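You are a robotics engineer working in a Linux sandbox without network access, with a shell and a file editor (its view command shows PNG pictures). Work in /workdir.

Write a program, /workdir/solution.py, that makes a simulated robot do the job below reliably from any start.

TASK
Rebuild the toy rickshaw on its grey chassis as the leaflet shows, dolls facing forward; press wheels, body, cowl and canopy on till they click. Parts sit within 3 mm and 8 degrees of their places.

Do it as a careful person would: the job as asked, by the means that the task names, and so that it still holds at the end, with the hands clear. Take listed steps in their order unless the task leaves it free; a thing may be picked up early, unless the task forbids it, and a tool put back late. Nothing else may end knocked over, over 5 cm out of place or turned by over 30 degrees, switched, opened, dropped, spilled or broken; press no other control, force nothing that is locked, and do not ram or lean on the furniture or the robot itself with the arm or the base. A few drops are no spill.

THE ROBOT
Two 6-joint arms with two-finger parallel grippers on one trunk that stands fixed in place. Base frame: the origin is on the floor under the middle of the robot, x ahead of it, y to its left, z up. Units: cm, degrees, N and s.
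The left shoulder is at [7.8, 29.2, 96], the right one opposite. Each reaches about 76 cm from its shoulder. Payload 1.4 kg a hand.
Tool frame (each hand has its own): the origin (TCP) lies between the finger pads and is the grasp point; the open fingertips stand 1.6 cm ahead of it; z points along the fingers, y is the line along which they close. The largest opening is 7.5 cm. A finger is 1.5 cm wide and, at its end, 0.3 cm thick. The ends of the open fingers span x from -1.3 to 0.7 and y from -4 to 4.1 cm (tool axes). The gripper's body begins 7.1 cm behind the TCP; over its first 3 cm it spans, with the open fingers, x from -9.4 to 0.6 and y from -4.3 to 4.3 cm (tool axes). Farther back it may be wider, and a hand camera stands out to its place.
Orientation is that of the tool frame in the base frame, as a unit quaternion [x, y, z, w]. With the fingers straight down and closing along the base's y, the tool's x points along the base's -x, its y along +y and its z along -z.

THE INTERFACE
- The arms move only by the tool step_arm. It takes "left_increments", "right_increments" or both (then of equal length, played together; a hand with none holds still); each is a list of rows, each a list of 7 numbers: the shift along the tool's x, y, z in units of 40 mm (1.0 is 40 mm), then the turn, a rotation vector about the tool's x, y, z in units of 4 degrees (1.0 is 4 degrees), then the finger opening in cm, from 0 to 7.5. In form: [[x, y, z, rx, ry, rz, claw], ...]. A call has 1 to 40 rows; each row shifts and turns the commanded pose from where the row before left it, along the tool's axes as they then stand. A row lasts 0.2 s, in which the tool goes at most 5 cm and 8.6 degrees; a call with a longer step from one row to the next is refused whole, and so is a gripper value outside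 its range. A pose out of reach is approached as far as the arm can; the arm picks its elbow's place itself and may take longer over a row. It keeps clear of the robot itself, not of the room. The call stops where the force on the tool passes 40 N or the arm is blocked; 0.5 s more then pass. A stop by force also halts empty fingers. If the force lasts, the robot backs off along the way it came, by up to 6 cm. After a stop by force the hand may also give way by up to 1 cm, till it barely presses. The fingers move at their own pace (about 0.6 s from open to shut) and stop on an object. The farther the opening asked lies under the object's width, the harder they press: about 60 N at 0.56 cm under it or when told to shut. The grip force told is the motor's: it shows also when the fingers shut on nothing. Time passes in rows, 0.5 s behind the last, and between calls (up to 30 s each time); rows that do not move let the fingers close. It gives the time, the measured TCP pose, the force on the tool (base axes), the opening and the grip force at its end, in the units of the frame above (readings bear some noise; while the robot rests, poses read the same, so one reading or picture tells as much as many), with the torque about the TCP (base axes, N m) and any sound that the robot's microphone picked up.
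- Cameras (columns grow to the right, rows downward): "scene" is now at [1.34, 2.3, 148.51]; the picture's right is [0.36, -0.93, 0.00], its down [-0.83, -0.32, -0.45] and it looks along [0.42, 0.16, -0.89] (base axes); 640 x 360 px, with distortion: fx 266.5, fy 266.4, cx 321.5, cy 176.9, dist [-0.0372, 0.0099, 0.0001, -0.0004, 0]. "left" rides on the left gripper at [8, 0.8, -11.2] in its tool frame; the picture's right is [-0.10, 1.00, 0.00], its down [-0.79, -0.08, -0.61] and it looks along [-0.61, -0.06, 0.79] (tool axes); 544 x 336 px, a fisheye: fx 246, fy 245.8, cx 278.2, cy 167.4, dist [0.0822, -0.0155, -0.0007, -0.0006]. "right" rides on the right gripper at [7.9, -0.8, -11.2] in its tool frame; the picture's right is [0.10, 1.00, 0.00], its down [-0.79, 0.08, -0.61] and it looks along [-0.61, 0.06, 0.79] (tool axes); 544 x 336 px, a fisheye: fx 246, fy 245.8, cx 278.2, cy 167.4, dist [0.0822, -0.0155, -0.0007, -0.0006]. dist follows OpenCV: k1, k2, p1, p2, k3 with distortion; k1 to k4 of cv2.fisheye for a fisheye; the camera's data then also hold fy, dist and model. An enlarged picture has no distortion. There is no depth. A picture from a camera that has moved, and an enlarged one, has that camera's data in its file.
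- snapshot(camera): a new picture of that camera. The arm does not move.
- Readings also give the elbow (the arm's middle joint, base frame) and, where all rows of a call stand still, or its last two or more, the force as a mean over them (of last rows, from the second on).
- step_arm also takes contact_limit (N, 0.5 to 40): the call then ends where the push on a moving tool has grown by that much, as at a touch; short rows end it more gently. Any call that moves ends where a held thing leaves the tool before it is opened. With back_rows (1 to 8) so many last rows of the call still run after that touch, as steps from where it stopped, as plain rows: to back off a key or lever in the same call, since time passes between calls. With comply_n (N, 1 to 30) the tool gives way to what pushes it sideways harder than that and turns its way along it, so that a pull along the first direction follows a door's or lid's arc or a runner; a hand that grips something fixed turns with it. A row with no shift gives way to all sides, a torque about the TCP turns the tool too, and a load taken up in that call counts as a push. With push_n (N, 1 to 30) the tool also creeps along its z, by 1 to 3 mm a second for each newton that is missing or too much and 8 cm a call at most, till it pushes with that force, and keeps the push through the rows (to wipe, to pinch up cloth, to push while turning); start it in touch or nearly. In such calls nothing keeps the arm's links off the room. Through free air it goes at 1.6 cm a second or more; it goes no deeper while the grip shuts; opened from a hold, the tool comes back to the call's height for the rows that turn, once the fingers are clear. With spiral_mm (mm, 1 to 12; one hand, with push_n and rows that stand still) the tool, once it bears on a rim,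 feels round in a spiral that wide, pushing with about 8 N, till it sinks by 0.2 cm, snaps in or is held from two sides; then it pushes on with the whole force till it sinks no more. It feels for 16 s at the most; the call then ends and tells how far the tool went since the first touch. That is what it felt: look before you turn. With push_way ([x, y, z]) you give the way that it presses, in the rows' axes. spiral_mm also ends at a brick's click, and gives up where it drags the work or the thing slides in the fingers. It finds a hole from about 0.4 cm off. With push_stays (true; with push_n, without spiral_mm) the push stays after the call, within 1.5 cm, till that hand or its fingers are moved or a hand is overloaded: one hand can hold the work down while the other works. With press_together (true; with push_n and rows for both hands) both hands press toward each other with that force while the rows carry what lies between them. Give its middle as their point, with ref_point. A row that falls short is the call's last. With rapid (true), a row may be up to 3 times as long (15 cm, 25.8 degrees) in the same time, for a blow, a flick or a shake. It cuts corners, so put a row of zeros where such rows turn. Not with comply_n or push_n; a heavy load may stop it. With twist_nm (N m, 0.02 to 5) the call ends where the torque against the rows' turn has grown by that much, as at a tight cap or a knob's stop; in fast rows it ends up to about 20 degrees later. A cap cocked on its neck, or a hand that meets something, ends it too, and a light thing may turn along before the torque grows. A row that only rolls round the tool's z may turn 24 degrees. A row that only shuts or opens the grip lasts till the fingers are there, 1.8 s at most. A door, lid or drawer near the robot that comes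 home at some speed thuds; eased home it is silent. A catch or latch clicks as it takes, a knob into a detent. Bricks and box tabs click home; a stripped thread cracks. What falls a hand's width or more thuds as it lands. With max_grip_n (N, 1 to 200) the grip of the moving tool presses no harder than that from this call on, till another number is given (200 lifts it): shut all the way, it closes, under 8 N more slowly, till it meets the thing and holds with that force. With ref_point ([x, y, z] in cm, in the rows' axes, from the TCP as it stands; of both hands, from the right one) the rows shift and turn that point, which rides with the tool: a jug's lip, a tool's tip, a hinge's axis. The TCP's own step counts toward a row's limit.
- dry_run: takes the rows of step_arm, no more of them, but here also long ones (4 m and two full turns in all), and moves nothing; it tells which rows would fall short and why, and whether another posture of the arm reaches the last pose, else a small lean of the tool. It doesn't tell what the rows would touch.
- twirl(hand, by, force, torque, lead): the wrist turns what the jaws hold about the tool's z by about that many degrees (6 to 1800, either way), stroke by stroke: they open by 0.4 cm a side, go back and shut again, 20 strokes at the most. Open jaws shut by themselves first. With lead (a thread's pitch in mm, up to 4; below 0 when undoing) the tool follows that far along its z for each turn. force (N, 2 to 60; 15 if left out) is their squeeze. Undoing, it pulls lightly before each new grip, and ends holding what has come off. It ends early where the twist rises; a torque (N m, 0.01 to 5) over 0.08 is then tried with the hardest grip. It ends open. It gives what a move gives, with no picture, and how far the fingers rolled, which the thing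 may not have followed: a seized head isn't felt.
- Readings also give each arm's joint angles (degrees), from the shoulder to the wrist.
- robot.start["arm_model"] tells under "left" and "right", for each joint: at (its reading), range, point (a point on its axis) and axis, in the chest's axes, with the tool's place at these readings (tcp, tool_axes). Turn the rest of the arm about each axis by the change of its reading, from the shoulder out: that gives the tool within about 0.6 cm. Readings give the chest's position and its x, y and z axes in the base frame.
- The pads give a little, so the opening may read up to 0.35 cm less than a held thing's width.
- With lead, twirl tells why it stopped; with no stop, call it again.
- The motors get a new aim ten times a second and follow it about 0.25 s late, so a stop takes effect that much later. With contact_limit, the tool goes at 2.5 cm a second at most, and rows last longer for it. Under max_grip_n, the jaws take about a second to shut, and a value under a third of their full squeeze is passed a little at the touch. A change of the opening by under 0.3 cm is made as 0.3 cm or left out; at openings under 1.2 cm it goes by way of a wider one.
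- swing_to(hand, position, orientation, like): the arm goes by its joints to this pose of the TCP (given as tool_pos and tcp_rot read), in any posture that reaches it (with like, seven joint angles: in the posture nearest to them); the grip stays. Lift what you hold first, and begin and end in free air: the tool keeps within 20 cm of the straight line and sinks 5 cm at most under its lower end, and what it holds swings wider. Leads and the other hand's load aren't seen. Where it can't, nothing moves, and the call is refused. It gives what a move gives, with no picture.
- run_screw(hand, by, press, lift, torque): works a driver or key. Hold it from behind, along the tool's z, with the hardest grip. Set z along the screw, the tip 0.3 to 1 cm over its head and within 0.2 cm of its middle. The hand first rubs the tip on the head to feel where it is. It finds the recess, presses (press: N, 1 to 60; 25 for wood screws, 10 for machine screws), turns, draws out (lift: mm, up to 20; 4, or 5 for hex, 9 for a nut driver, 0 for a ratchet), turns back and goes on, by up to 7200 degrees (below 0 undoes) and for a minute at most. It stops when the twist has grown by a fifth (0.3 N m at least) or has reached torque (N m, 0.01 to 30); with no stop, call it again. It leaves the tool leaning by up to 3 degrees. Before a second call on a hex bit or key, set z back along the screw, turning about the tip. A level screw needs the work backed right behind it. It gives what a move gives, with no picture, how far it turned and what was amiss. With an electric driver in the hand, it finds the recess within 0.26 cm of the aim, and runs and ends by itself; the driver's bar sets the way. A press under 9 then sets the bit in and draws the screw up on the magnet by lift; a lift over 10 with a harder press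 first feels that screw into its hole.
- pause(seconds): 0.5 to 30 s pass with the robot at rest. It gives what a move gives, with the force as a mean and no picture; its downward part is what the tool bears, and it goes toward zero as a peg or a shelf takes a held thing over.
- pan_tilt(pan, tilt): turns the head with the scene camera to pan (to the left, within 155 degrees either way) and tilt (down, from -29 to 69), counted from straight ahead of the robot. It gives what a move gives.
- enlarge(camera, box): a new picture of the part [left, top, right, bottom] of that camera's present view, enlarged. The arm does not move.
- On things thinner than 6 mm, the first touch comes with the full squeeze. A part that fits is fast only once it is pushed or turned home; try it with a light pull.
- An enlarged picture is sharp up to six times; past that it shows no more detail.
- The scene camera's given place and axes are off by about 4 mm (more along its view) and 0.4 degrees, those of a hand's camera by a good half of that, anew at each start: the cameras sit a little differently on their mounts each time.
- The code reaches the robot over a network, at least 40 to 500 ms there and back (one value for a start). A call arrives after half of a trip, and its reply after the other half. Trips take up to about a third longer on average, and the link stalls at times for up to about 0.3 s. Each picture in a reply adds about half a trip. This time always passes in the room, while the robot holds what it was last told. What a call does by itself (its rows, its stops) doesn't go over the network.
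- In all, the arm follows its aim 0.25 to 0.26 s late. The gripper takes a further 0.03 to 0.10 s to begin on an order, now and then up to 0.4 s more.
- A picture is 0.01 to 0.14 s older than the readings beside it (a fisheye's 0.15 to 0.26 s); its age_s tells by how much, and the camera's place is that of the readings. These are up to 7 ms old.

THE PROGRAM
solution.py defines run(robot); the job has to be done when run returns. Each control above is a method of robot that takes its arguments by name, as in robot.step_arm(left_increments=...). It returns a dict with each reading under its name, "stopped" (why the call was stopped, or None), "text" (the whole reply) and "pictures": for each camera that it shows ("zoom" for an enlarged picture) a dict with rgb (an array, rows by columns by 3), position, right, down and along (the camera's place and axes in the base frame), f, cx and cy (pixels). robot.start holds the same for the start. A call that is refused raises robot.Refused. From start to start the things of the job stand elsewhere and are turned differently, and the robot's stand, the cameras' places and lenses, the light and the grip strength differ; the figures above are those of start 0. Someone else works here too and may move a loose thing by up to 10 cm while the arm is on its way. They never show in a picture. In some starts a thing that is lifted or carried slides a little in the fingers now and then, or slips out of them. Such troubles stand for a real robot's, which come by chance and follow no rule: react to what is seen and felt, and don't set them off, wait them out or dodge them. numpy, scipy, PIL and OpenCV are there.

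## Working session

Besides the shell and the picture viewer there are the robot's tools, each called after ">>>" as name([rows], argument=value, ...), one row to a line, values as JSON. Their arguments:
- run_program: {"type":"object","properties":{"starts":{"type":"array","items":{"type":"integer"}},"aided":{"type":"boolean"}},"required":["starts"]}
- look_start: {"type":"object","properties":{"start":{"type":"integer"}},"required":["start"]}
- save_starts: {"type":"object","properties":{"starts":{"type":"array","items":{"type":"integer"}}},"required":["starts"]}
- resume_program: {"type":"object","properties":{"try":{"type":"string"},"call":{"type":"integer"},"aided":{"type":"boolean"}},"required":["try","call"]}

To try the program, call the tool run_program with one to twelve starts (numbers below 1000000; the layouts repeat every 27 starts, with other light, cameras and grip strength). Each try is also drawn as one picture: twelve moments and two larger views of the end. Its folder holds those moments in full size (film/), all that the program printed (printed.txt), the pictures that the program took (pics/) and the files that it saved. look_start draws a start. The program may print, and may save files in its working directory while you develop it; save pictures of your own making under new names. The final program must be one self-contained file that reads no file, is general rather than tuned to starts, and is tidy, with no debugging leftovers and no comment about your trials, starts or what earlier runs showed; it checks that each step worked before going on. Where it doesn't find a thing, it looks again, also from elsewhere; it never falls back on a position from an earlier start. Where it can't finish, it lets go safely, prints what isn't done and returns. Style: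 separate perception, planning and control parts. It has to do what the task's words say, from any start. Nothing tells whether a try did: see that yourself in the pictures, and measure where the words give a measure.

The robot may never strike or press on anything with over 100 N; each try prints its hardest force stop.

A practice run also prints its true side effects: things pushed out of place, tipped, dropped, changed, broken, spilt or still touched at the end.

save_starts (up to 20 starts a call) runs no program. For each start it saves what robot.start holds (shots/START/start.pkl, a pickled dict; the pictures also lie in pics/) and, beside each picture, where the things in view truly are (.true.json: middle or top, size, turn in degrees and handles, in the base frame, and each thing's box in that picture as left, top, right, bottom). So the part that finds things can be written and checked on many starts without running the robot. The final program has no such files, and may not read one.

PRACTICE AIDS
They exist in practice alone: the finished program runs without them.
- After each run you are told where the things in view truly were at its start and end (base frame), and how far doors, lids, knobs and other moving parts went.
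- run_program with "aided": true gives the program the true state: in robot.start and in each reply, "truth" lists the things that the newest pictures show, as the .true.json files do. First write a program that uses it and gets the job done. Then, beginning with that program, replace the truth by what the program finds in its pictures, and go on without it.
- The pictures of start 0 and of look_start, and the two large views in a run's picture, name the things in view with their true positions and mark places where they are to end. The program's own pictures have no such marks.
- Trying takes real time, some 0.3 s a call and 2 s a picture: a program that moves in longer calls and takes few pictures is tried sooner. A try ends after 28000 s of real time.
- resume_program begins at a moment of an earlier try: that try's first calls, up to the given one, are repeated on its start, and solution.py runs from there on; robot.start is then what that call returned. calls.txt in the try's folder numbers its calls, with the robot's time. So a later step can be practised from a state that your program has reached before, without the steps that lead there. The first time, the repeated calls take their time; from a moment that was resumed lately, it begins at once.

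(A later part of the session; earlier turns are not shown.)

```bash
cd /workdir; cat src/steps.py src/job.py src/scout.py
```

```text
from collections import namedtuple
import numpy as np
from geo import *
from rig import *
from plan import *
from eyes import *


class Seat(namedtuple("Seat", "carrier local depths clicks")):
    """A part's place on another thing. It goes in along its own -z and first touches at the given depths before home."""

    @property
    def pose(self):
        return self.carrier.pose @ self.local

    def offset(self, thing):
        """By how many cm and degrees a thing is off this place."""
        off = inv(self.pose) @ thing.pose
        turns = turn("z", np.arange(0, 360, 360 / (thing.shape.alike or 360)))
        return norm(apply(off, thing.shape.middle) - thing.shape.middle), angle_between(off, turns).min()

    def holds(self, thing):
        cm, degrees = self.offset(thing)
        return thing.found and thing.parent is self.carrier and cm < 0.24 and degrees < 5.5


class Worker:
    """What the hands can do with a thing."""

    def __init__(self, rig, eyes):
        self.rig, self.eyes = rig, eyes

    def go(self, hand, goal, still=0, together=False):
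        """Moves a hand through the room. Unless they work together, the other one makes way if it has to."""
        width, room, mate = max(hand.width, hand.claw), Room(hand), self.rig.other(hand)
        arrived = arm_spheres(hand, goal, hand.solve(goal)[0], width, room.load)
        hindered = min(gap_between(arrived, room.mate), 9 if mate.load is None else mate.load.shape.gap(mate.load.pose, arrived, 9)) < 3
        route = room.route(goal, width) if together or not hindered else None
        if route is None and not together:
            self.make_way(mate, arrived)
            route = Room(hand).route(goal, width)
        if route is None:
            raise Trouble(f"the {hand.side} hand has no free way")
        if hand.move(*route, cm=3 if hand.load else 4, still=still):
            raise Trouble(f"the {hand.side} hand was stopped on its way")

    def make_way(self, hand, spheres):
        outward = np.sign(hand.chain.base[1]) * hand.chain.signs[0]
        room = Room(hand)
        goals = [hand.chain.pose(room.raised(hand.joints + [outward * swing, 0, 0, 0, 0, 0], height))
                 for swing in (15, 30, 45) for height in (1, 6, 14)]
        for goal in [*(goals if hand.load else []), self.parking(hand), *goals]:
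            own = arm_spheres(hand, goal, hand.solve(goal)[0], hand.width, room.load)
            if gap_between(own, spheres) > 4 and room.gaps(goal, hand.width, room.load) > 1.5:
                route = room.route(goal, hand.width)
                if route:
                    hand.move(*route)
                    return

    def parking(self, hand):
        x, y, _ = hand.chain.base
        return shift(x + 20, y + 5 * np.sign(y), self.rig.level + 24) @ turn("y", 180)

    def view(self, hand, point, wish, distances=(18, 22, 27), keep_off=None):
        """Brings a hand's camera to where it sees a point, clear also of some spheres; tells whether it could."""
        room, later = Room(hand), Room(hand)
        if keep_off is not None:
            later.mate = np.vstack([later.mate, keep_off])
        for goal, _ in zip(viewpoints(hand, point, wish, distances, later), range(6)):
            route = room.route(goal, max(hand.width, hand.claw))
            if route:
                return not hand.move(*route, still=2)
        return False

    def back_off(self, hand, distance=3.5):
        hand.move(hand.tool.pose @ shift(z=-distance), cm=1.5, still=1)

    def hover(self, thing, step):
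        """The grasp, drawn back till the fingers are well clear of the thing."""
        backs = step.grasp @ pose(np.outer(-np.arange(3, 8.0), UP))
        clear = thing.shape.gap(np.eye(4), hand_spheres(backs, step.hand.claw)) > 1.2
        return backs[np.argmax(clear) if clear.any() else -1]

    def neighbours(self, thing, within):
        return [other for other in self.rig.things if other.found and other is not thing and not other.holder
                and other.shape.reach < 10 and norm(other.middle - thing.middle) < within]

    def take(self, thing, step):
        hand = step.hand
        thing.failures.append((hand, step.grasp))
        hand.claw = min(7.5, step.width + 2.4)
        self.go(hand, thing.pose @ self.hover(thing, step), still=2)
        radius = max(thing.shape.reach + 1.5, 5)
        if not self.eyes.measure(hand, [thing, *self.neighbours(thing, radius + 1)], radius=radius)[0]:
            thing.failures.pop()
            thing.found = False
            raise Trouble(f"the {thing.name} is not where it was")
        goal = thing.pose @ step.grasp
        if hand.solve(goal)[1] < 1 or Room(hand, thing.members).gaps(goal, step.width + TIGHT, table=False) < -0.1:
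            return
        self.close_in(thing, step)
        thing.attach(hand.tool)
        thing.loosen(spread((0.08, 0.12, 0.05), 2, step.grasp))
        self.know_pinch(thing, step)
        thing.failures.pop()
        hand.move(shift(z=2.5) @ hand.tool.pose, cm=1.2, still=1)
        self.check_hold(thing)

    def close_in(self, thing, step):
        """From hovering to a grip that has the width of the pinch."""
        hand = step.hand
        hand.claw = opening = Room(hand, thing.members, alone=True).opening(thing.pose @ step.grasp, step.width)
        hand.move(thing.pose @ step.grasp @ shift(z=-2), cm=2, still=2, contact_limit=10)
        self.eyes.measure(hand, [thing])
        goal, free = thing.pose @ step.grasp, hand.force
        stopped = hand.move(goal, cm=1, contact_limit=8)
        if not stopped and norm(hand.force - free) < 4:
            hand.settle(goal, 0.09, 2)
        if hand.miss(goal) < 0.3:
            hand.grip(0)
            hand.gripped = hand.width
            if abs(hand.width + PAD_GIVE - step.width) < 0.22:
                return
            hand.grip(opening)
        self.back_off(hand, 4.5)
        thing.loosen(spread(0.4, 6, pose(thing.shape.middle)))
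        raise Trouble(f"the {thing.name} was not gripped as planned")

    def know_pinch(self, thing, step):
        """The pads have centred the thing between them and turned it square."""
        now = inv(thing.local)
        miss = pose_twist(inv(step.grasp) @ now)
        square = step.grasp @ twist_pose(miss * [1, 0, 1, 0, 1, 0])
        if thing.shape.round:
            axial = pose(square[:3, 3], frame_along(UP, square[:3, 1]))
            self.rig.belief.tell(step.hand.tool, thing, inv(square) @ axial, (1, 0.04, 1), (1, 20, 20), axial)
        else:
            self.rig.belief.tell(step.hand.tool, thing, np.eye(4), (1, 0.04, 1), (1, 20, 1.5), square)

    def check_hold(self, thing):
        if not self.eyes.measure(thing.holder, [thing])[0]:
            thing.loosen(thing.play(0.3, 6))

    def put(self, thing, step):
        hand = step.hand
        self.go(hand, shift(z=2.5) @ step.place @ inv(thing.local), still=2)
        self.may_have_slid(thing)
        self.check_hold(thing)
        goal = step.place @ inv(thing.local)
        hand.move(shift(z=0.4) @ goal, cm=1.5, contact_limit=8)
        free = hand.force
        for _ in range(6):
            aim = hand.aim
            self.rig.drive({hand: hand.steps_to_aim(shift(z=-0.15) @ aim)})
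            if (hand.force - free)[2] > 2:
                break
        self.release(thing, self.rig.table, aim)
        thing.loosen(spread((0.1, 0.1, 0.05), 2, thing.upright_frame()))
        if not self.eyes.measure(hand, [thing])[0]:
            thing.found = False

    def may_have_slid(self, thing):
        thing.loosen(thing.play(0.06, 1.5))

    def release(self, thing, onto, aim):
        hand = thing.holder
        self.rig.drive({hand: hand.steps_to_aim(aim)})
        thing.attach(onto)
        hand.grip(Room(hand, thing.members, alone=True).opening(hand.tool.pose, hand.width + PAD_GIVE))
        self.back_off(hand)

    def hand_over(self, thing, step):
        giver, taker = thing.holder, step.hand
        self.go(giver, step.place @ inv(thing.local), still=1)
        self.may_have_slid(thing)
        self.check_hold(thing)
        taker.claw = min(7.5, step.width + 2.0)
        thing.failures.append((taker, step.grasp))
        self.go(taker, thing.pose @ self.hover(thing, step), still=2, together=True)
        for hand in (taker, giver):
            self.eyes.measure(hand, [thing, self.rig.other(hand).tool], radius=thing.shape.reach + 3)
        self.close_in(thing, step)
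        thing.failures.pop()
        thing.attach(taker.tool)
        giver.grip(giver.width + 0.8)
        self.back_off(giver, 4.5)
        thing.loosen(spread(0.1, 2.5, step.grasp))
        self.check_hold(thing)

    def bring(self, thing, purpose):
        """Gets a thing into a hand, held as a purpose needs it."""
        for _ in range(10):
            if not thing.found:
                raise Trouble(f"the {thing.name} is not where it was put")
            hands = [hand for hand in self.rig.hands if hand.load in (None, thing)]
            step = Ways(self.rig, thing, purpose, hands).next_step()
            if step is None:
                break
            if step.kind == "keep":
                return step.hand
            {"take": self.take, "put": self.put, "pass": self.hand_over}[step.kind](thing, step)
        return None

    def lay(self, thing, choices):
        """Puts a thing down at the best of some places; tells whether there was a way.
        Each choice holds places at which the thing lies alike, and their costs."""
        places = np.concatenate([places for places, _ in choices])

        def costs(hand, grasps):
            return np.vstack([visit_costs(hand, thing.shape, grasps, places) + extra[:, None] for places, extra in choices])

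        hand = self.bring(thing, lambda hand, grasps: costs(hand, grasps).min(0))
        if hand:
            held = present_grasp(thing)
            left = Room(hand, alone=True).crowding(costs(hand, held)[:, 0], places @ held.pose, held.width.repeat(len(places)))
            if np.isfinite(left.min()):
                self.put(thing, Step("put", hand, held.pose[0], held.width[0], places[left.argmin()]))
                return True
        return False

    def set_aside(self, thing):
        """Puts a thing down on a free spot away from where it is, in whichever steady way it can, and best upright."""
        choices = []
        for rest, steadiness in thing.shape.rests:
            places, costs = free_places(self.rig, thing, rest @ inv(thing.free_spin())) if steadiness >= 8 else ([], [])
            if len(places):
                near = norm(apply(places, thing.shape.middle) - thing.middle) < 12
                choices.append((places, costs + 6 * near + penalty(steadiness, 18, 8) + 3 * (rest[2, 2] < 0.9)))
        if not (choices and self.lay(thing, choices)):
            raise Trouble(f"the {thing.name} can't be put aside")

    def hindrance(self, thing, purpose):
        """A thing in a hand, or a loose one nearby, without which there would be a way."""
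        for hand in self.rig.hands:
            if hand.load not in (None, thing):
                return hand.load
        for other in sorted(self.neighbours(thing, 16), key=lambda other: norm(other.middle - thing.middle)):
            if other.parent is self.rig.table and other.members == [other]:
                other.found = False
                step = Ways(self.rig, thing, purpose, self.rig.hands).next_step()
                other.found = True
                if step:
                    return other
        return None

    def fetch(self, thing, purpose):
        """Like `bring`, but what hinders is first put aside if there is no other way."""
        for _ in range(3):
            hand = self.bring(thing, purpose)
            hindrance = None if hand else self.hindrance(thing, purpose)
            if hindrance is None:
                break
            self.set_aside(hindrance)
        if hand is None:
            thing.found = bool(thing.holder)
            raise Trouble(f"no grasp of the {thing.name} will do")
        return hand

    def look_at_seat(self, hands, thing, seat, also=()):
        point = apply(seat.pose, thing.shape.middle * [1, 1, 0.5] + 0.5 * UP)
        things = [*self.carriers(seat), thing, *also]
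        return [self.eyes.measure(hand, things, point, max(thing.shape.reach + 1.5, 5))[things.index(thing)] for hand in hands]

    @staticmethod
    def carriers(seat):
        carrier = seat.carrier
        return [carrier.parent, carrier] if isinstance(carrier.parent, Thing) else [carrier]

    def line_up(self, thing, seat, nudge):
        """From hovering over its seat, brings a thing to just short of its last touch, guided by both cameras."""
        hand = thing.holder
        hands = [hand, self.rig.other(hand)]

        def goal(height):
            return seat.pose @ shift(*nudge, height) @ inv(thing.local)

        self.may_have_slid(thing)
        self.look_at_seat(hands, thing, seat)
        for depth in seat.depths:
            hand.move(goal(depth + 0.3), cm=1, still=2, contact_limit=8)
            for _ in range(2):
                self.look_at_seat(hands, thing, seat)
                aside = norm(((goal(0) - hand.tool.pose)[:3, 3] @ seat.pose[:3, :3])[:2])
                hand.settle(goal(depth + 0.15), 0.05, 4)
                if aside < 0.12:
                    break

    def push_home(self, thing, seat):
        """Pushes along the seat's axis in small steps and eases off again; tells whether the thing went home.
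        A hand that holds the carrier keeps it in its place."""
        hand, holder, rig = thing.holder, seat.carrier.holder, self.rig
        axis, free, clicks = seat.pose[:3, 2], hand.force, rig.clicks
        slack = {who: inv(who.tool.read) @ who.aim for who in (hand, holder) if who}
        anchor, home = holder and holder.tool.pose, False
        for _ in range(40):
            moves = {hand: hand.steps_to_aim(pose(-0.2 * axis) @ hand.aim)}
            if holder:
                moves[holder] = holder.steps([anchor], 1.5, 4)
            stopped = rig.drive(moves)
            push, height = (hand.force - free) @ axis, (inv(seat.pose) @ thing.pose)[2, 3]
            deep = height < 0.5 * seat.depths[-1]
            home = rig.clicks > clicks if seat.clicks else deep and push > (3 if height < 0.08 else 9)
            if home or stopped or push > (33 if deep else 7):
                break
        rig.drive({who: who.steps_to_aim(who.tool.read @ rest) for who, rest in slack.items()})
        return home

    def insert(self, thing, seat):
        """Brings a held thing into its seat and lets go of it."""
        hand, clicks, spot = thing.holder, self.rig.clicks, pose(seat.local[:3, 3])
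        self.go(hand, seat.pose @ shift(z=seat.depths[0] + 1.6) @ inv(thing.local), still=2, together=True)
        for nudge in NUDGES:
            self.line_up(thing, seat, nudge)
            if seat.clicks and self.rig.clicks > clicks or self.push_home(thing, seat):
                break
            hand.move(seat.pose @ shift(z=seat.depths[0] + 0.8) @ inv(thing.local), cm=1, still=2)
            seat.carrier.loosen(spread((0.06, 0.06, 0.02), (0.3, 0.3, 0.8), spot))
        else:
            thing.failures.append((hand, inv(thing.local)))
            raise Trouble(f"the {thing.name} does not go home")
        self.release(thing, seat.carrier, hand.aim)
        self.carriers(seat)[0].loosen(spread(0.08, (0.3, 0.3, 1), inv(self.carriers(seat)[0].pose) @ seat.pose))


NUDGES = [(0, 0), (0, 0), (0.08, 0), (-0.08, 0), (0, 0.08), (0, -0.08)]
from collections import Counter
import numpy as np
from geo import *
from scout import *

DECK = 1.2
BODY_AT, COWL_AT, CANOPY_AT = shift(3.52, 0, DECK), shift(12.01, 0, DECK), shift(6.33, 0, DECK + 2.7)
WHEELS_AT = [shift(x, side * y, 0.7) @ turn("x", -90 * side) for x, y in ((2.82, 2.56), (14.73, 0.42)) for side in (1, -1)]
MOUNTS = dict(  # what carries a part and where; the depths at which it first touches; whether it clicks
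    body=("chassis", BODY_AT, (0.8,), True),
    cowl=("chassis", COWL_AT, (0.8,), True),
    seat=("chassis", shift(8.89, 0, DECK), (0.73,), False),
    bench=("chassis", BODY_AT @ shift(-1.24, 0, 0.9), (2.3, 0.6), False),
    handlebar=("chassis", COWL_AT @ shift(-0.9, 0, 2.68), (0.9,), False),
    driver=("seat", shift(z=1.99), (0.8,), False),
    passenger=("bench", shift(z=1.3), (0.8,), False),
    canopy=("chassis", CANOPY_AT, (0.5,), True),
    suitcase=("chassis", CANOPY_AT @ shift(-1.75, 0, 5.61), (0.8,), False))
PARTS = dict(chassis=CHASSIS, body=BODY, cowl=COWL, seat=SEAT, bench=BENCH, handlebar=HANDLEBAR, driver=DRIVER,
             passenger=PASSENGER, canopy=CANOPY, suitcase=SUITCASE)


class Job:
    """Builds the rickshaw in the leaflet's order."""

    def __init__(self, robot):
        self.rig = rig = Rig(robot)
        self.eyes = Eyes(rig)
        self.worker = Worker(rig, self.eyes)
        self.parts = {name: Thing(rig, name, shape) for name, shape in PARTS.items()}
        self.wheels = [Thing(rig, "wheel", WHEEL) for _ in WHEELS_AT]
        self.chassis = self.parts["chassis"]
        self.scout = Scout(rig, self.eyes, self.worker)
        self.stationed = False

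    def steps_left(self):
        """What is still to do, in its order: a label, a method and its arguments."""
        rig, mounted = self.rig, sum(wheel not in self.rig.things for wheel in self.wheels)
        return [*[("look around", self.look_around)] * (rig.site is None),
                *((f"mount wheel {n + 1}", self.mount_wheel, at) for n, at in enumerate(WHEELS_AT) if n >= mounted),
                *[("stand the chassis on its wheels", self.station)] * (not self.is_standing()),
                *((f"mount the {name}", self.mount, name) for name in MOUNTS if not self.is_mounted(name))]

    def is_standing(self):
        return self.stationed and not self.chassis.holder and self.chassis.pose[2, 2] > 0.95

    def seat_of(self, name):
        carrier, *rest = MOUNTS[name]
        return Seat(self.parts[carrier], *rest)

    def is_mounted(self, name):
        return self.parts[name] not in self.rig.things or self.seat_of(name).holds(self.parts[name])

    def run(self):
        tries = Counter()
        while self.steps_left() and tries[self.steps_left()[0][0]] < 7:
            label = self.steps_left()[0][0]
            tries[label] += 1
            self.attempt(label)
        self.finish()

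    def attempt(self, label):
        try:
            for thing in self.rig.things:
                if not thing.found and self.rig.site is not None:
                    self.scout.find(thing)
            for _, action, *arguments in self.steps_left()[:1]:
                action(*arguments)
        except Trouble as trouble:
            print(f"Trying to {label}: {trouble}")

    def finish(self):
        """Puts down what is still held, takes the hands away and tells how things stand."""
        left = [label for label, *_ in self.steps_left()]
        for hand in self.rig.hands:
            try:
                if hand.load:
                    self.worker.set_aside(hand.load)
                self.worker.go(hand, self.worker.parking(hand))
            except Trouble as trouble:
                print(f"Clearing the {hand.side} hand: {trouble}")
        print("Not done: " + ", ".join(left) if left else "The rickshaw is built.")

    def look_around(self):
        for hand in self.rig.hands:
            self.eyes.know_fingers(hand)
        self.scout.survey()
        self.choose_site()

    def choose_site(self):
        """Ranks the places for the vehicle, also by how many parts can be brought there without a new grasp."""
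        places, costs = sites(self.rig, self.chassis)
        if not len(places):
            raise Trouble("there is no free place on the table")
        for name, (carrier, local, _, _) in MOUNTS.items():
            thing = self.parts[name]
            if thing.found and thing.parent is self.rig.table and carrier == "chassis":
                seats = places @ shift(-7.5, 0, 1.05) @ local @ turn("z", np.arange(0, 360, 360 / thing.shape.alike))[:, None]
                costs = costs + carrying_costs(self.rig, thing, seats).min(0)
        order = np.argsort(costs)[:60]
        self.rig.site = places[order[0]]
        return places[order], costs[order]

    def station(self):
        """Stands the vehicle on its wheels where both hands reach it."""
        places, costs = self.choose_site()
        rest = min((rest for rest, _ in self.chassis.shape.rests), key=lambda rest: -rest[2, 2])
        if not self.worker.lay(self.chassis, [(places @ rest, 2 * (costs - costs[0]))]):
            raise Trouble("the chassis can't be stood on its wheels")
        self.rig.site, self.stationed = pose(self.chassis.middle * [1, 1, 0] + self.rig.level * UP), True

    def merge(self, thing, seat):
        """A part that has clicked on is from now on a piece of the chassis."""
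        self.chassis.shape = self.chassis.shape.joined(thing.shape, seat.local)
        self.rig.things.remove(thing)

    def mount_wheel(self, local):
        rig, worker, chassis = self.rig, self.worker, self.chassis
        seat = Seat(chassis, local, (0.8,), True)
        loose = [wheel for wheel in self.wheels if wheel in rig.things]
        wheel = min(loose, key=lambda wheel: (not wheel.holder, not wheel.found, norm(wheel.middle - rig.site[:3, 3])))
        presser = rig.other(chassis.holder) if chassis.holder else rig.hands[
            distances_out(rig, np.array([wheel.middle for wheel in loose])).sum(1).argmin()]
        holder = rig.other(presser)
        for _ in range(3):
            worker.fetch(chassis, lambda hand, grasps: holding_costs(grasps, local) + (0 if hand is holder else np.inf))
            worker.fetch(wheel, lambda hand, grasps: pressing_costs(grasps) + (0 if hand is presser else np.inf))
            if chassis.holder:
                break
        else:
            raise Trouble("the chassis and a wheel can't be held at once")
        options = []
        for spin in turn("z", np.arange(0, 360, 30) - heading(inv(wheel.local)[:3, 1])):
            holding, pressing = inv(local @ spin) @ inv(chassis.local), inv(wheel.local)
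            gap = gap_between(hand_spheres(pressing, presser.width + 0.8), hand_spheres(holding, holder.width))
            found = gap > 0.4 and meeting(rig, (holder, holding, holder.width), (presser, shift(z=1) @ pressing, presser.width), 45, 4)
            if found:
                options.append((found[0] + penalty(gap, 1.2, 0.4) + 3 * (local @ spin @ pressing)[0, 1] ** 2, spin, found[1] @ holding))
        if not options:
            wheel.failures.append((presser, inv(wheel.local)))
            worker.set_aside(wheel)
            raise Trouble("the hands can't meet")
        _, spin, holding = min(options, key=lambda option: option[0])
        seat = seat._replace(local=local @ spin)
        worker.go(holder, holding, still=2)
        worker.may_have_slid(chassis)
        worker.check_hold(chassis)
        worker.insert(wheel, seat)
        self.merge(wheel, seat)

    def mount(self, name):
        rig, worker, thing, seat = self.rig, self.worker, self.parts[name], self.seat_of(name)
        seats, depths = [seat._replace(local=seat.local @ turn("z", spin)) for spin in (0, 180)[:thing.shape.alike]], seat.depths
        hand = worker.fetch(thing, lambda hand, grasps: np.min([mounting_costs(hand, thing, grasps, seat) for seat in seats], 0))
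        held = present_grasp(thing)
        seat = min(seats, key=lambda seat: mounting_costs(hand, thing, held, seat)[0])
        worker.go(hand, seat.pose @ shift(z=depths[0] + 2.5) @ held.pose[0], still=1)
        tools = seat.pose @ pose(np.outer([0, depths[0] + 1.6], UP)) @ held.pose[0]
        point, watcher = apply(seat.pose, 0.8 * UP), rig.other(hand)
        own = unit(point - apply(tools[0], hand.camera.local[:3, 3]))
        points = apply(seat.pose @ shift(z=0.5), thing.shape.corners[::1 + len(thing.shape.corners) // 16])
        worker.view(watcher, point, lambda sights: 4 * (sights @ own) ** 2 + 6 * hidden(points, sights, [(hand.tool.shape, tools[0])]),
                    keep_off=np.vstack(arm_spheres(hand, tools, hand.solve(tools)[0], hand.width + SPARE, hand.load_spheres())))
        if not any(self.eyes.measure(who, self.chassis.members, self.chassis.middle, 10)[0] for who in (watcher, hand)):
            self.chassis.found = False
            raise Trouble("the chassis is not where it was")
        worker.insert(thing, seat)
        if seat.clicks:
            self.merge(thing, seat)
        else:
            self.check_seat(thing, seat, [hand, watcher])

    def check_seat(self, thing, seat, hands):
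        """Sees how a part sits that has just been let go, and whether the other loose ones have kept their places."""
        others = [part for part in self.chassis.members if part not in (thing, *self.worker.carriers(seat))]
        thing.loosen(spread(0.1, 2, pose(thing.shape.middle)))
        for part in others:
            part.loosen(part.play(0.02, 1))
        thing.found = any(self.worker.look_at_seat(hands, thing, seat, others))
        if not seat.holds(thing):
            raise Trouble(f"the {thing.name} does not sit right")


def holding_costs(grasps, wheel_at):
    """How well grasps of the chassis suit the pressing on of a wheel."""
    tools, costs = grasps.pose, np.full(len(grasps.pose), np.inf)
    fit = np.flatnonzero((np.abs(tools[:, 2, 2]) > 0.8) & (np.abs(tools[:, 1, 1]) > 0.95))
    spheres = hand_spheres(tools[fit], grasps.width[fit])
    gaps = np.min([WHEEL.gap(wheel_at @ shift(z=height), spheres) for height in (0, 1, 2, 3)], 0)
    axle = apply(inv(tools[fit]), wheel_at[:3, 3])
    costs[fit] = penalty(gaps, 0.8, 0.25) + 2 * penalty(-norm(axle - UP), -2, -4.5) + 2 * (axle[:, 0] < 0) + 12 * (1 - np.abs(tools[fit, 2, 2]))
    return costs


def pressing_costs(grasps):
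    """How well grasps of a wheel suit pressing it on: from the spokes' side, with the fingers short of its back."""
    clear = lowest(hand_spheres(grasps.pose, grasps.width)) > 0.02
    return np.where(clear & (lean(grasps.pose) < 50), (lean(grasps.pose) / 22) ** 2, np.inf)


def carrying_costs(rig, thing, seats):
    """What it costs, beyond the cheapest grasp, to bring a thing straight from where it lies to each seat."""
    grasps, totals, least = grasps_of(thing.shape), [], np.inf
    for hand in rig.hands:
        costs = visit_costs(hand, thing.shape, grasps, thing.pose[None])[0] + grasps.cost
        best = np.argsort(costs)[:40]
        tools = seats[..., None, :, :] @ grasps.pose[best]
        totals.append((costs[best] + reach_cost(hand, tools, shift(z=3) @ tools, tools @ shift(z=-3.5))).min(-1))
        least = min(least, costs.min())
    return np.minimum(np.min(totals, 0) - least, Ways.PUT) if np.isfinite(least) else np.zeros(seats.shape[:-2])


def mounting_costs(hand, thing, grasps, seat):
    """How well grasps suit bringing a part down on its seat."""
    tools = seat.pose @ grasps.pose
    costs = reach_cost(hand, tools, shift(z=seat.depths[0] + 1.6) @ tools, tools @ shift(z=-3.5))
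    costs = np.where(lean(tools) < 80, costs + (lean(tools) / (25 if seat.clicks else 45)) ** 2, np.inf)
    return Room(hand, [thing], alone=True).crowding(costs, tools, grasps.width)
from steps import *


class Scout:
    def __init__(self, rig, eyes, worker):
        self.rig, self.eyes, self.worker = rig, eyes, worker
```

```bash
cd /workdir; cat exp/harness.py exp/show.py exp/lg.sh exp/fk.sh; cat exp/fake.py
```

```text
"""dev only: logging, checkpoints and truth-based stand-ins around the job"""
import sys,pickle,os,time,re,traceback
os.environ['OMP_NUM_THREADS']='1'; os.environ['OPENBLAS_NUM_THREADS']='1'
sys.path.insert(0,'/workdir/src'); sys.path.insert(0,'/workdir/exp')
import job as J, eyes as E, steps as S, rig as R
from job import *
from fake import inform,layout,NAMES,true_pose
np.set_printoptions(precision=2,suppress=True,linewidth=200)
F={}; NOW={}
def say(*a):
    if 'log' not in F: F['log']=open('log.txt','a')
    print(*a,file=F['log'],flush=True)
def tw(t): x=pose_twist(t); return np.r_[x[:3],np.degrees(x[3:])]
def start_no(): return int(re.search(r'start(\d+)',os.getcwd())[1])
def N(): return NOW['robot'].n
class Counting:
    def __init__(s,robot,n=0): s.r=robot; s.start=robot.start; s.n=n; s.Refused=robot.Refused; s.truth=None; NOW['robot']=s
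    def __getattr__(s,k):
        if k.startswith('__'): raise AttributeError(k)
        def f(**a):
            r=getattr(s.r,k)(**a); s.n+=1; s.last=r
            if r.get('pictures'): s.truth=r.get('truth')
            with open('raw.pkl','ab') as g: pickle.dump((s.n,k,a,{x:v for x,v in r.items() if x not in('pictures','truth','arm_model')}),g)
            if 'out of reach' in r.get('text',''): say('   SHORT',s.n,r['text'][r['text'].index('out of reach'):][:200].split('\n')[0])
            if r.get('stopped'): say('   STOP',s.n,r['stopped'][:150])
            if r.get('heard'): say('   SOUND',s.n,r['heard'])
            return r
        return f
def truth_of(th):
    T=[t for t in NOW['robot'].truth or [] if NAMES.get(t['name'])==th.name]
    return min(T,key=lambda t:norm(t['centre']-th.middle)) if T else None
def name_of(rig,th): return getattr(th,'name',None) or 'tool_'+[h.side for h in rig.hands if h.tool is th][0]
def wrapm(cls,k,before=None,after=None):
    g=getattr(cls,k)
    def f(self,*a,**kw):
        if before: before(self,*a,**kw)
        r=g(self,*a,**kw)
        if after: after(self,r,*a,**kw)
        return r
    setattr(cls,k,f)
def note(rig,hand,things):
    v=inv(hand.camera.pose)
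    d=dict(n=N(),side=hand.side,camera=hand.camera.pose,things=[rig.scenery.index(t) for t in things if t in rig.scenery],placed=[(name_of(rig,t),v@t.pose) for t in rig.scenery],widths={h.side:h.width for h in rig.hands},merged=list(NOW['job'].merged),truth=NOW['robot'].truth,guess=NOW.pop('guess',None))
    with open('views.pkl','ab') as f: pickle.dump(d,f)
def instrument():
    fit0=Eyes.fit
    def fit(self,*a,**k): r=fit0(self,*a,**k); NOW.setdefault('fits',[]).append(r); return r
    Eyes.fit=fit
    take0=Eyes.take_in
    def take_in(self,picture,hand,th,*a,**k):
        NOW['fits']=[]; m=pose(th.shape.middle); before=inv(hand.camera.pose)@th.pose@m
        NOW.setdefault('guess',{})[name_of(self.rig,th)]=(before@inv(m),self.rig.belief.doubt(hand.camera,th))
        r=take0(self,picture,hand,th,*a,**k); fs=NOW['fits']
        say(f'    see {N()} {hand.side[0]} {name_of(self.rig,th)}','' if r else 'hidden' if r is None else 'MISSED','ag',*[f'{f.agreement:.2f}' for f in fs],f'ext {fs[0].extent:.0f} sur {fs[0].surprise:.1f}' if fs else '',tw(inv(before)@inv(hand.camera.pose)@th.pose@m))
        return r
    Eyes.take_in=take_in
    wrapm(Eyes,'measure',after=lambda s,r,hand,things,*a,**k:note(s.rig,hand,things))
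    for k in('take','put','hand_over'):
        wrapm(Worker,k,before=lambda s,th,st,k=k:say(' ',k,N(),th.name,st.hand.side,'w',round(st.width,2),'at',apply(st.grasp,(0,0,1.52)),'z',st.grasp[:3,2],'x',st.grasp[:3,0],'' if st.place is None else st.place[:3,3]))
    wrapm(Hand,'grip',after=lambda h,r,w,**k:say('    grip',N(),h.side,round(w,2),'->',h.width,h.rig.reply[h.side+'_gripper_force'],h.force))
    wrapm(Worker,'view',after=lambda s,r,h,*a,**k:say('    view',N(),h.side,r,h.camera.pose[:3,3]))
    def pushing(s,th,seat,*a): NOW['push']=(th,seat,th.holder.force); say('    push',N(),th.name,'off',tw(inv(seat.pose)@th.pose))
    wrapm(Worker,'push_home',before=pushing,after=lambda s,r,th,seat,*a:(NOW.pop('push'),say('    pushed',N(),r)))
    def drove(rig,r,*a,**k):
        if 'push' in NOW:
            th,seat,f0=NOW['push']
            if th.holder: say('      ',N(),tw(inv(seat.pose)@th.pose),'F',(th.holder.force-f0)@seat.pose[:3,:3])
    wrapm(Rig,'drive',after=drove)
    wrapm(Job,'merge',before=lambda s,th,seat:s.merged.append((th.name,seat.local)))
    def settled(s,th,seat):
        a,b=truth_of(th),truth_of(s.chassis); say('  SEATED',N(),th.name,'seen',tw(inv(seat.pose)@th.pose),'truth',a and (a['centre'],a['yaw'],a['tilt']),b and (b['centre'],b['yaw'],b['tilt']),
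          'rel',apply(inv(true_pose(b,CHASSIS)),true_pose(a,th.shape)[:3,3]) if a and b and b['tilt']<3 else '')
    wrapm(Job,'merge',before=settled)
    cs=Job.check_seat
    def check_seat(s,th,seat,*a):
        try: cs(s,th,seat,*a)
        finally: settled(s,th,seat)
    Job.check_seat=check_seat
    def attempt(s,label,*a): save(s,label.replace(' ','_'))
    wrapm(Job,'attempt',before=attempt)
    J.print=lambda *a:say('PRINT',N(),*a)
def save(job,tag):
    r=job.rig.robot; job.rig.robot=None; job.n=r.n; reply=job.rig.reply; job.rig.reply={k:v for k,v in reply.items() if k!='pictures'}
    pickle.dump(job,open(f'state_{r.n}.pkl','wb')); job.rig.robot=r; job.rig.reply=reply; say('CHECKPOINT',tag,'call',r.n,'clock',reply['clock'],'cpu',round(time.process_time()))
def shape_of(name,merged=()):
    sh={**PARTS,'wheel':WHEEL,'white':TRAY,'cream':TRAY,'tray':TRAY,'leaflet':LEAFLET,'block':BLOCK}[name]
    if name=='chassis':
        for n,local in merged: sh=sh.joined(shape_of(n),local)
    return sh
def restore(robot,path):
    job=pickle.load(open(path,'rb')); job.rig.robot=Counting(robot,job.n); NOW['job']=job
    for t in job.rig.things: t.shape=shape_of(t.name,job.merged)
    return job
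def cheat():
    def survey(self):
        inform(NOW['job'],layout(start_no()%27))
    def find(self,th):
        rig=self.rig; W=NOW['job'].worker
        for h in sorted(rig.hands,key=lambda h:h.load is not None):
            W.view(h,th.middle*[1,1,0]+rig.level*UP,lambda s:3*(1+s[:,2]),(30,36)); h.picture(); t=truth_of(th)
            if t:
                say('  CHEAT find',t); th.place(rig.table,inv(rig.table.pose)@true_pose(t,PARTS.get(th.name,WHEEL)),spread(.3,4)); th.found=True; return
        raise Trouble('not found')
    Scout.survey,Scout.find=survey,find
def main(robot,aided=True,state=None):
    import cv2; cv2.setNumThreads(1)
    instrument()
    if aided: cheat()
    if state: job=restore(robot,state)
    else: job=NOW['job']=Job(Counting(robot)); job.merged=[]
    try: job.run()
    except Exception: say(traceback.format_exc()); raise
    say('END',N(),job.rig.reply['clock'],round(time.process_time()))
"""show.py RUN N...  overlays of the belief on the pictures of these calls -> /tmp/a.png"""
import sys,json,glob; sys.path.insert(0,'/workdir/exp')
from harness import *
import cv2
def rundir(r): return glob.glob(f'/workdir/runs/*{r}')[-1] if '_' not in r[:1] else r
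def views(run):
    V={}
    with open(run+'/views.pkl','rb') as f:
        while True:
            try: d=pickle.load(f); V[d['n']]=d
            except EOFError: return V
def picture(run,n,cam='*'):
    calls=[int(l.split()[0]) for l in open(run+'/calls.txt') if 'enlarge' in l or 'snapshot' in l]
    fs=sorted((f for f in glob.glob(f'{run}/pics/*.png') if '/000_' not in f),key=lambda f:int(f.split('/')[-1].split('_')[0]))
    f=fs[calls.index(n)-len(calls)] if n else f'{run}/pics/000_{cam}.png'; d=json.load(open(f[:-4]+'.json')); d['rgb']=cv2.imread(f)[...,::-1].copy(); return Picture(d)
CACHE={}
def placed(d):
    out=[]
    for n,t in d['placed']:
        key=(n,len(d['merged']) if n=='chassis' else 0)
        if n.startswith('tool'): sh=gripper(round(d['widths'][n[5:]],2))
        else: sh=CACHE[key]=CACHE.get(key) or shape_of(n,d['merged'])
        out.append((sh,t))
    return out
def overlay(p,P,idx,k=1,gain=.7):
    im=cv2.resize((255*(p.rgb[...,::-1]/255.)**gain).astype(np.uint8),None,fx=k,fy=k,interpolation=cv2.INTER_CUBIC)
    for i in idx:
        o=Outline(p,*P[i],[x for j,x in enumerate(P) if j!=i],500)
        if not len(o): continue
        o.search(3); gap,m=o.match(np.zeros(len(o)),1.5)
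        for u,g,mm,dd in zip(o.pixel,gap,m,o.distinct):
            c=(0,255,0) if (abs(g)<1.5 and mm>0.05) else ((0,0,255) if dd else (255,160,0))
            cv2.circle(im,(int(((u[0]+.5)*k-.5)*16),int(((u[1]+.5)*k-.5)*16)),13,c,-1,cv2.LINE_AA,4)
    return im[::-1,::-1].copy()
def sheet(ims,cols=3,f='/tmp/a.png'):
    H=max(i.shape[0] for i in ims); W=max(i.shape[1] for i in ims); ims=[np.pad(i,((0,H-i.shape[0]),(0,W-i.shape[1]),(0,0))) for i in ims]
    cols=min(cols,len(ims)); ims+=[ims[0]*0]*(-len(ims)%cols)
    cv2.imwrite(f,np.vstack([np.hstack(ims[i:i+cols]) for i in range(0,len(ims),cols)]))
if __name__=='__main__':
    ims=[]; k=float(os.environ.get('K',1))
    for a in sys.argv[1:]:
        if '_' in a: run='/workdir/runs/'+a.replace('_','_start'); V=views(run); continue
        raw=a.endswith('r'); n=int(a.rstrip('r')); p=picture(run,n)
        im=overlay(p,placed(V[n]),V[n]['things'],k) if n in V and not raw else overlay(p,[],[],k)
        cv2.putText(im,a,(4,16),0,.6,(0,255,255),2); ims.append(im)
    sheet(ims,int(os.environ.get('C',3)))
# lg.sh RUN_START [from to]  summary, or the full log between two calls
f=/workdir/runs/${1/_/_start}/log.txt
if [ -z "$2" ]; then echo "== $1"; grep -E "CHECKPOINT|PRINT|STOP|SOUND|MISSED|Error|END|CHEAT|  put |hand_over|pushed.*False" $f | sed -E 's/CHECKPOINT/CP/; s/ clock.*//; s/ +/ /g; s/ at \[.*//; s/ ag .*//; s/Trying to [^:]*://; s/PRINT/!!/' | cut -c1-${W:-70} | awk '{printf "%s%s",($1=="CP"?"\n":" |"),$0}' | cut -c1-${L:-600}; echo
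else awk -v a=$2 -v b=$3 '{for(i=1;i<=NF&&i<5;i++) if($i ~ /^[0-9]+$/){n=$i;break}; if(n>=a&&n<=b) print}' $f | sed -E 's/ +/ /g; s/\[ /[/g; s/ \]/]/g' | cut -c1-${W:-170}; fi
cd /workdir
(OMP_NUM_THREADS=1 python exp/fake.py q 0 1 2 3 4 5 6 7 8 > /tmp/f1.txt 2>&1 &  OMP_NUM_THREADS=1 python exp/fake.py q 9 10 11 12 13 14 15 16 > /tmp/f2.txt 2>&1; wait); cat /tmp/f1.txt /tmp/f2.txt | sed 's/tL:wheel tL:wheel tL:wheel tL:wheel/4W/; s/chassis/ch/g; s/handlebar/hb/g; s/passenger/pas/g; s/suitcase/su/g; s/canopy/can/g; s/driver/drv/g'
"""kinematic stand-in for the robot: rows are followed exactly, no pictures"""
import sys,pickle,json,time
sys.path.insert(0,'/workdir/src'); sys.path.insert(0,'/workdir/exp')
from job import *
from scipy.spatial import Delaunay
np.set_printoptions(precision=2,suppress=True,linewidth=200)
NAMES={'rickshaw chassis':'chassis','rear bench':'bench','passenger doll':'passenger','driver seat':'seat','driver doll':'driver','handlebar':'handlebar','toy suitcase':'suitcase',
 'rickshaw wheel':'wheel','rear body':'body','front cowl':'cowl','rickshaw canopy':'canopy','white parts tray':'white','cream parts tray':'cream'}
def true_pose(t,shape):
    T=shift(*t['centre'])@turn('z',t['yaw'])
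    if t['tilt']>60: T=T@turn('y',90)
    return T@shift(*-shape.middle)
def layout(s):
    T={}
    for c in ('left','right','scene'):
        for t in json.load(open(f'/workdir/shots/{s}/pics/000_{c}.true.json'))['things']: T[(t['name'],tuple(t['centre']))]=t
    T=list(T.values()); names=[t['name'] for t in T]; Z=list(layout(0)) if s else T
    def rel(a,b):
        A,B=[[t for t in Z if t['name']==n][0] for n in (a,b)]; mine=[t for t in T if t['name']==b][0]
        c=apply(shift(*mine['centre'])@turn('z',mine['yaw']-B['yaw']),np.array(A['centre'])-B['centre']); T.append(dict(A,centre=c,yaw=A['yaw']+mine['yaw']-B['yaw']))
    if 'cream parts tray' not in names: rel('cream parts tray','rear body')
    if 'white parts tray' not in names: rel('white parts tray','front cowl')
    if names.count('rickshaw wheel')<4:
        T=[t for t in T if t['name']!='rickshaw wheel']; B=[t for t in Z if t['name']=='rear body'][0]; mine=[t for t in T if t['name']=='rear body'][0]
        for A in Z:
            if A['name']=='rickshaw wheel': T.append(dict(A,centre=apply(shift(*mine['centre'])@turn('z',mine['yaw']-B['yaw']),np.array(A['centre'])-B['centre'])))
    if 'handlebar' not in names: rel('handlebar','front cowl')
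    return T
def inform(job,truth,cm=(.15,.15,.05),deg=(.3,.3,2),strip=12):
    rig=job.rig; wheels=list(job.wheels); trays=[]
    for t in truth:
        n=NAMES.get(t['name'])
        if n is None: continue
        th=wheels.pop() if n=='wheel' else job.parts[n] if n in job.parts else Thing(rig,n,TRAY)
        if th.shape is TRAY: trays.append(th)
        th.place(rig.table,inv(rig.table.pose)@true_pose(t,th.shape),spread(cm,deg)); th.found=True
        if n=='white': white=th
    back=max(23.8,*[apply(inv(white.pose),p.middle)[1]+9.65+2 for p in job.parts.values() if p.found and abs(apply(inv(white.pose),p.middle)[0])<18])
    L=Thing(rig,'leaflet',LEAFLET); L.place(rig.table,shift(z=-white.local[2,3])@white.local@shift(0,back,0)@turn('z',90),spread(0,0)); L.found=True
    for t in truth:
        if 'leaflet' in t['name']: L.place(rig.table,shift(*t['centre'][:2],0)@turn('z',t['yaw']+90),spread(0,0))
    rig.belief.tell(None,rig.table,shift(0,0,74),.02,1)
    g=GROUND
    c=np.vstack([apply(t.pose,[(a*20,b,0) for a in(-1,1) for b in(-11-strip,15)])[:,:2] for t in trays]); E=ConvexHull(c).equations
    rig.ground=np.minimum(-(g@E[:,:2].T+E[:,2]).max(-1),g[...,0]-16)
class Fake:
    def __init__(s,n):
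        s.start=pickle.load(open(f'/workdir/shots/{n}/start.pkl','rb')); s.r=dict(s.start); s.Refused=KeyError; s.ch={k:Chain(s.start,k) for k in('left','right')}; s.clock=0; s.n=0; s.pics=0
        s.T={k:s.ch[k].pose(np.array(s.r[k+'_joint angles'])[JOINTS]) for k in s.ch}; s.want=0; s.push=0
    def step_arm(s,**a):
        s.n+=1; s.r['heard']=None
        for k in s.ch:
            rows=a.get(k+'_increments')
            if rows:
                for r in rows:
                    assert norm(np.array(r[:3]))*4<5 and norm(np.array(r[3:6]))*4<8.6 and 0<=r[6]<=7.5
                    s.T[k]=s.T[k]@pose(np.array(r[:3])*4,rot(np.radians(r[3:6])*4))
                    l=s.ch[k].leeway(s.ch[k].inverse(s.T[k]))
                    if l<-1: print('  !! leeway',k,round(l,1),s.ch[k].inverse(s.T[k]))
                h=[h for h in s.rig.hands if h.side==k][0]
                s.r[k+'_width']=r[6] if r[6]>0 else s.r[k+'_width'] if h.load else s.want-.09
                dt=.2*len(rows)+.6
            q=np.zeros(7); q[JOINTS]=s.ch[k].inverse(s.T[k])
            s.r.update({k+'_tool_pos':s.T[k][:3,3],k+'_tcp_rot':Rotation.from_matrix(s.T[k][:3,:3]).as_quat(),k+'_joint angles':q,k+'_contact_force':[0,0,0]})
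        s.clock+=dt; s.r['stopped']=None; return s.r
def fake_job(n,verbose=True,truth=None):
    robot=Fake(n); job=Job(robot); robot.rig=job.rig; inform(job,truth or layout(n)); W=job.worker; job.log=[]
    def measure(hand,things,*a,**k): robot.pics+=1; return [True]*len(things)
    job.eyes.measure=measure
    ci=W.close_in
    def close_in(thing,step): robot.want=step.width; ci(thing,step)
    W.close_in=close_in
    def push_home(thing,seat):
        h=thing.holder; h.move(seat.pose@inv(thing.local)); return True
    W.push_home=push_home
    for k in('take','put','hand_over'):
        def f(thing,step,k=k,g=getattr(W,k)):
            job.log.append(f'{k[0]}{step.hand.side[0].upper()}:{thing.name}')
            if verbose: print('  ',k,thing.name,step.hand.side,'w',step.width,'at',apply(step.grasp,(0,0,1)),'z',step.grasp[:3,2],'x',step.grasp[:3,0],'' if step.place is None else step.place[:3,3])
            return g(thing,step)
        setattr(W,k,f)
    return robot,job
def why(job,th):
    rig=job.rig; G=grasps_of(th.shape); G=G._replace(pose=th.free_spin()@G.pose)
    for h in rig.hands:
        c=visit_costs(h,th.shape,G,th.pose[None])[0]; ok=np.flatnonzero(np.isfinite(c)); print(' ',h.side,'reachable',len(ok),'of',len(c))
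        if not len(ok): continue
        tools=th.pose@G.pose[ok]; sp=arm_spheres(h,tools,h.solve(tools)[0],G.width[ok]+SPARE)
        gaps={o.name:o.shape.gap(o.pose,sp) for o in rig.things if o.found and o is not th}; m=np.min(list(gaps.values()),0)
        for i in np.argsort(-m)[:6]: print('    w',G.width[ok[i]],'z',tools[i,:3,2],'x',tools[i,:3,0],f'c {c[ok[i]]+G.cost[ok[i]]:.1f}',{k:round(float(v[i]),2) for k,v in gaps.items() if v[i]<.7})
if __name__=='__main__':
    for n in map(int,sys.argv[2:]):
        t0=time.time(); robot,job=fake_job(n,sys.argv[1]=='v'); job.choose_site(); err=''
        try:
            for w in WHEELS_AT: job.mount_wheel(w)
            job.station()
            for m in MOUNTS: job.mount(m)
            job.finish()
        except Trouble as e: err='TROUBLE '+str(e)
        print(n,job.rig.site[:2,3],round(heading(job.chassis.pose[:3,0])),f'mem {__import__("resource").getrusage(0).ru_maxrss//1000} cpu {time.time()-t0:.0f} sim {robot.clock:.0f} calls {robot.n} pics {robot.pics}',' '.join(job.log),err,flush=True)
```

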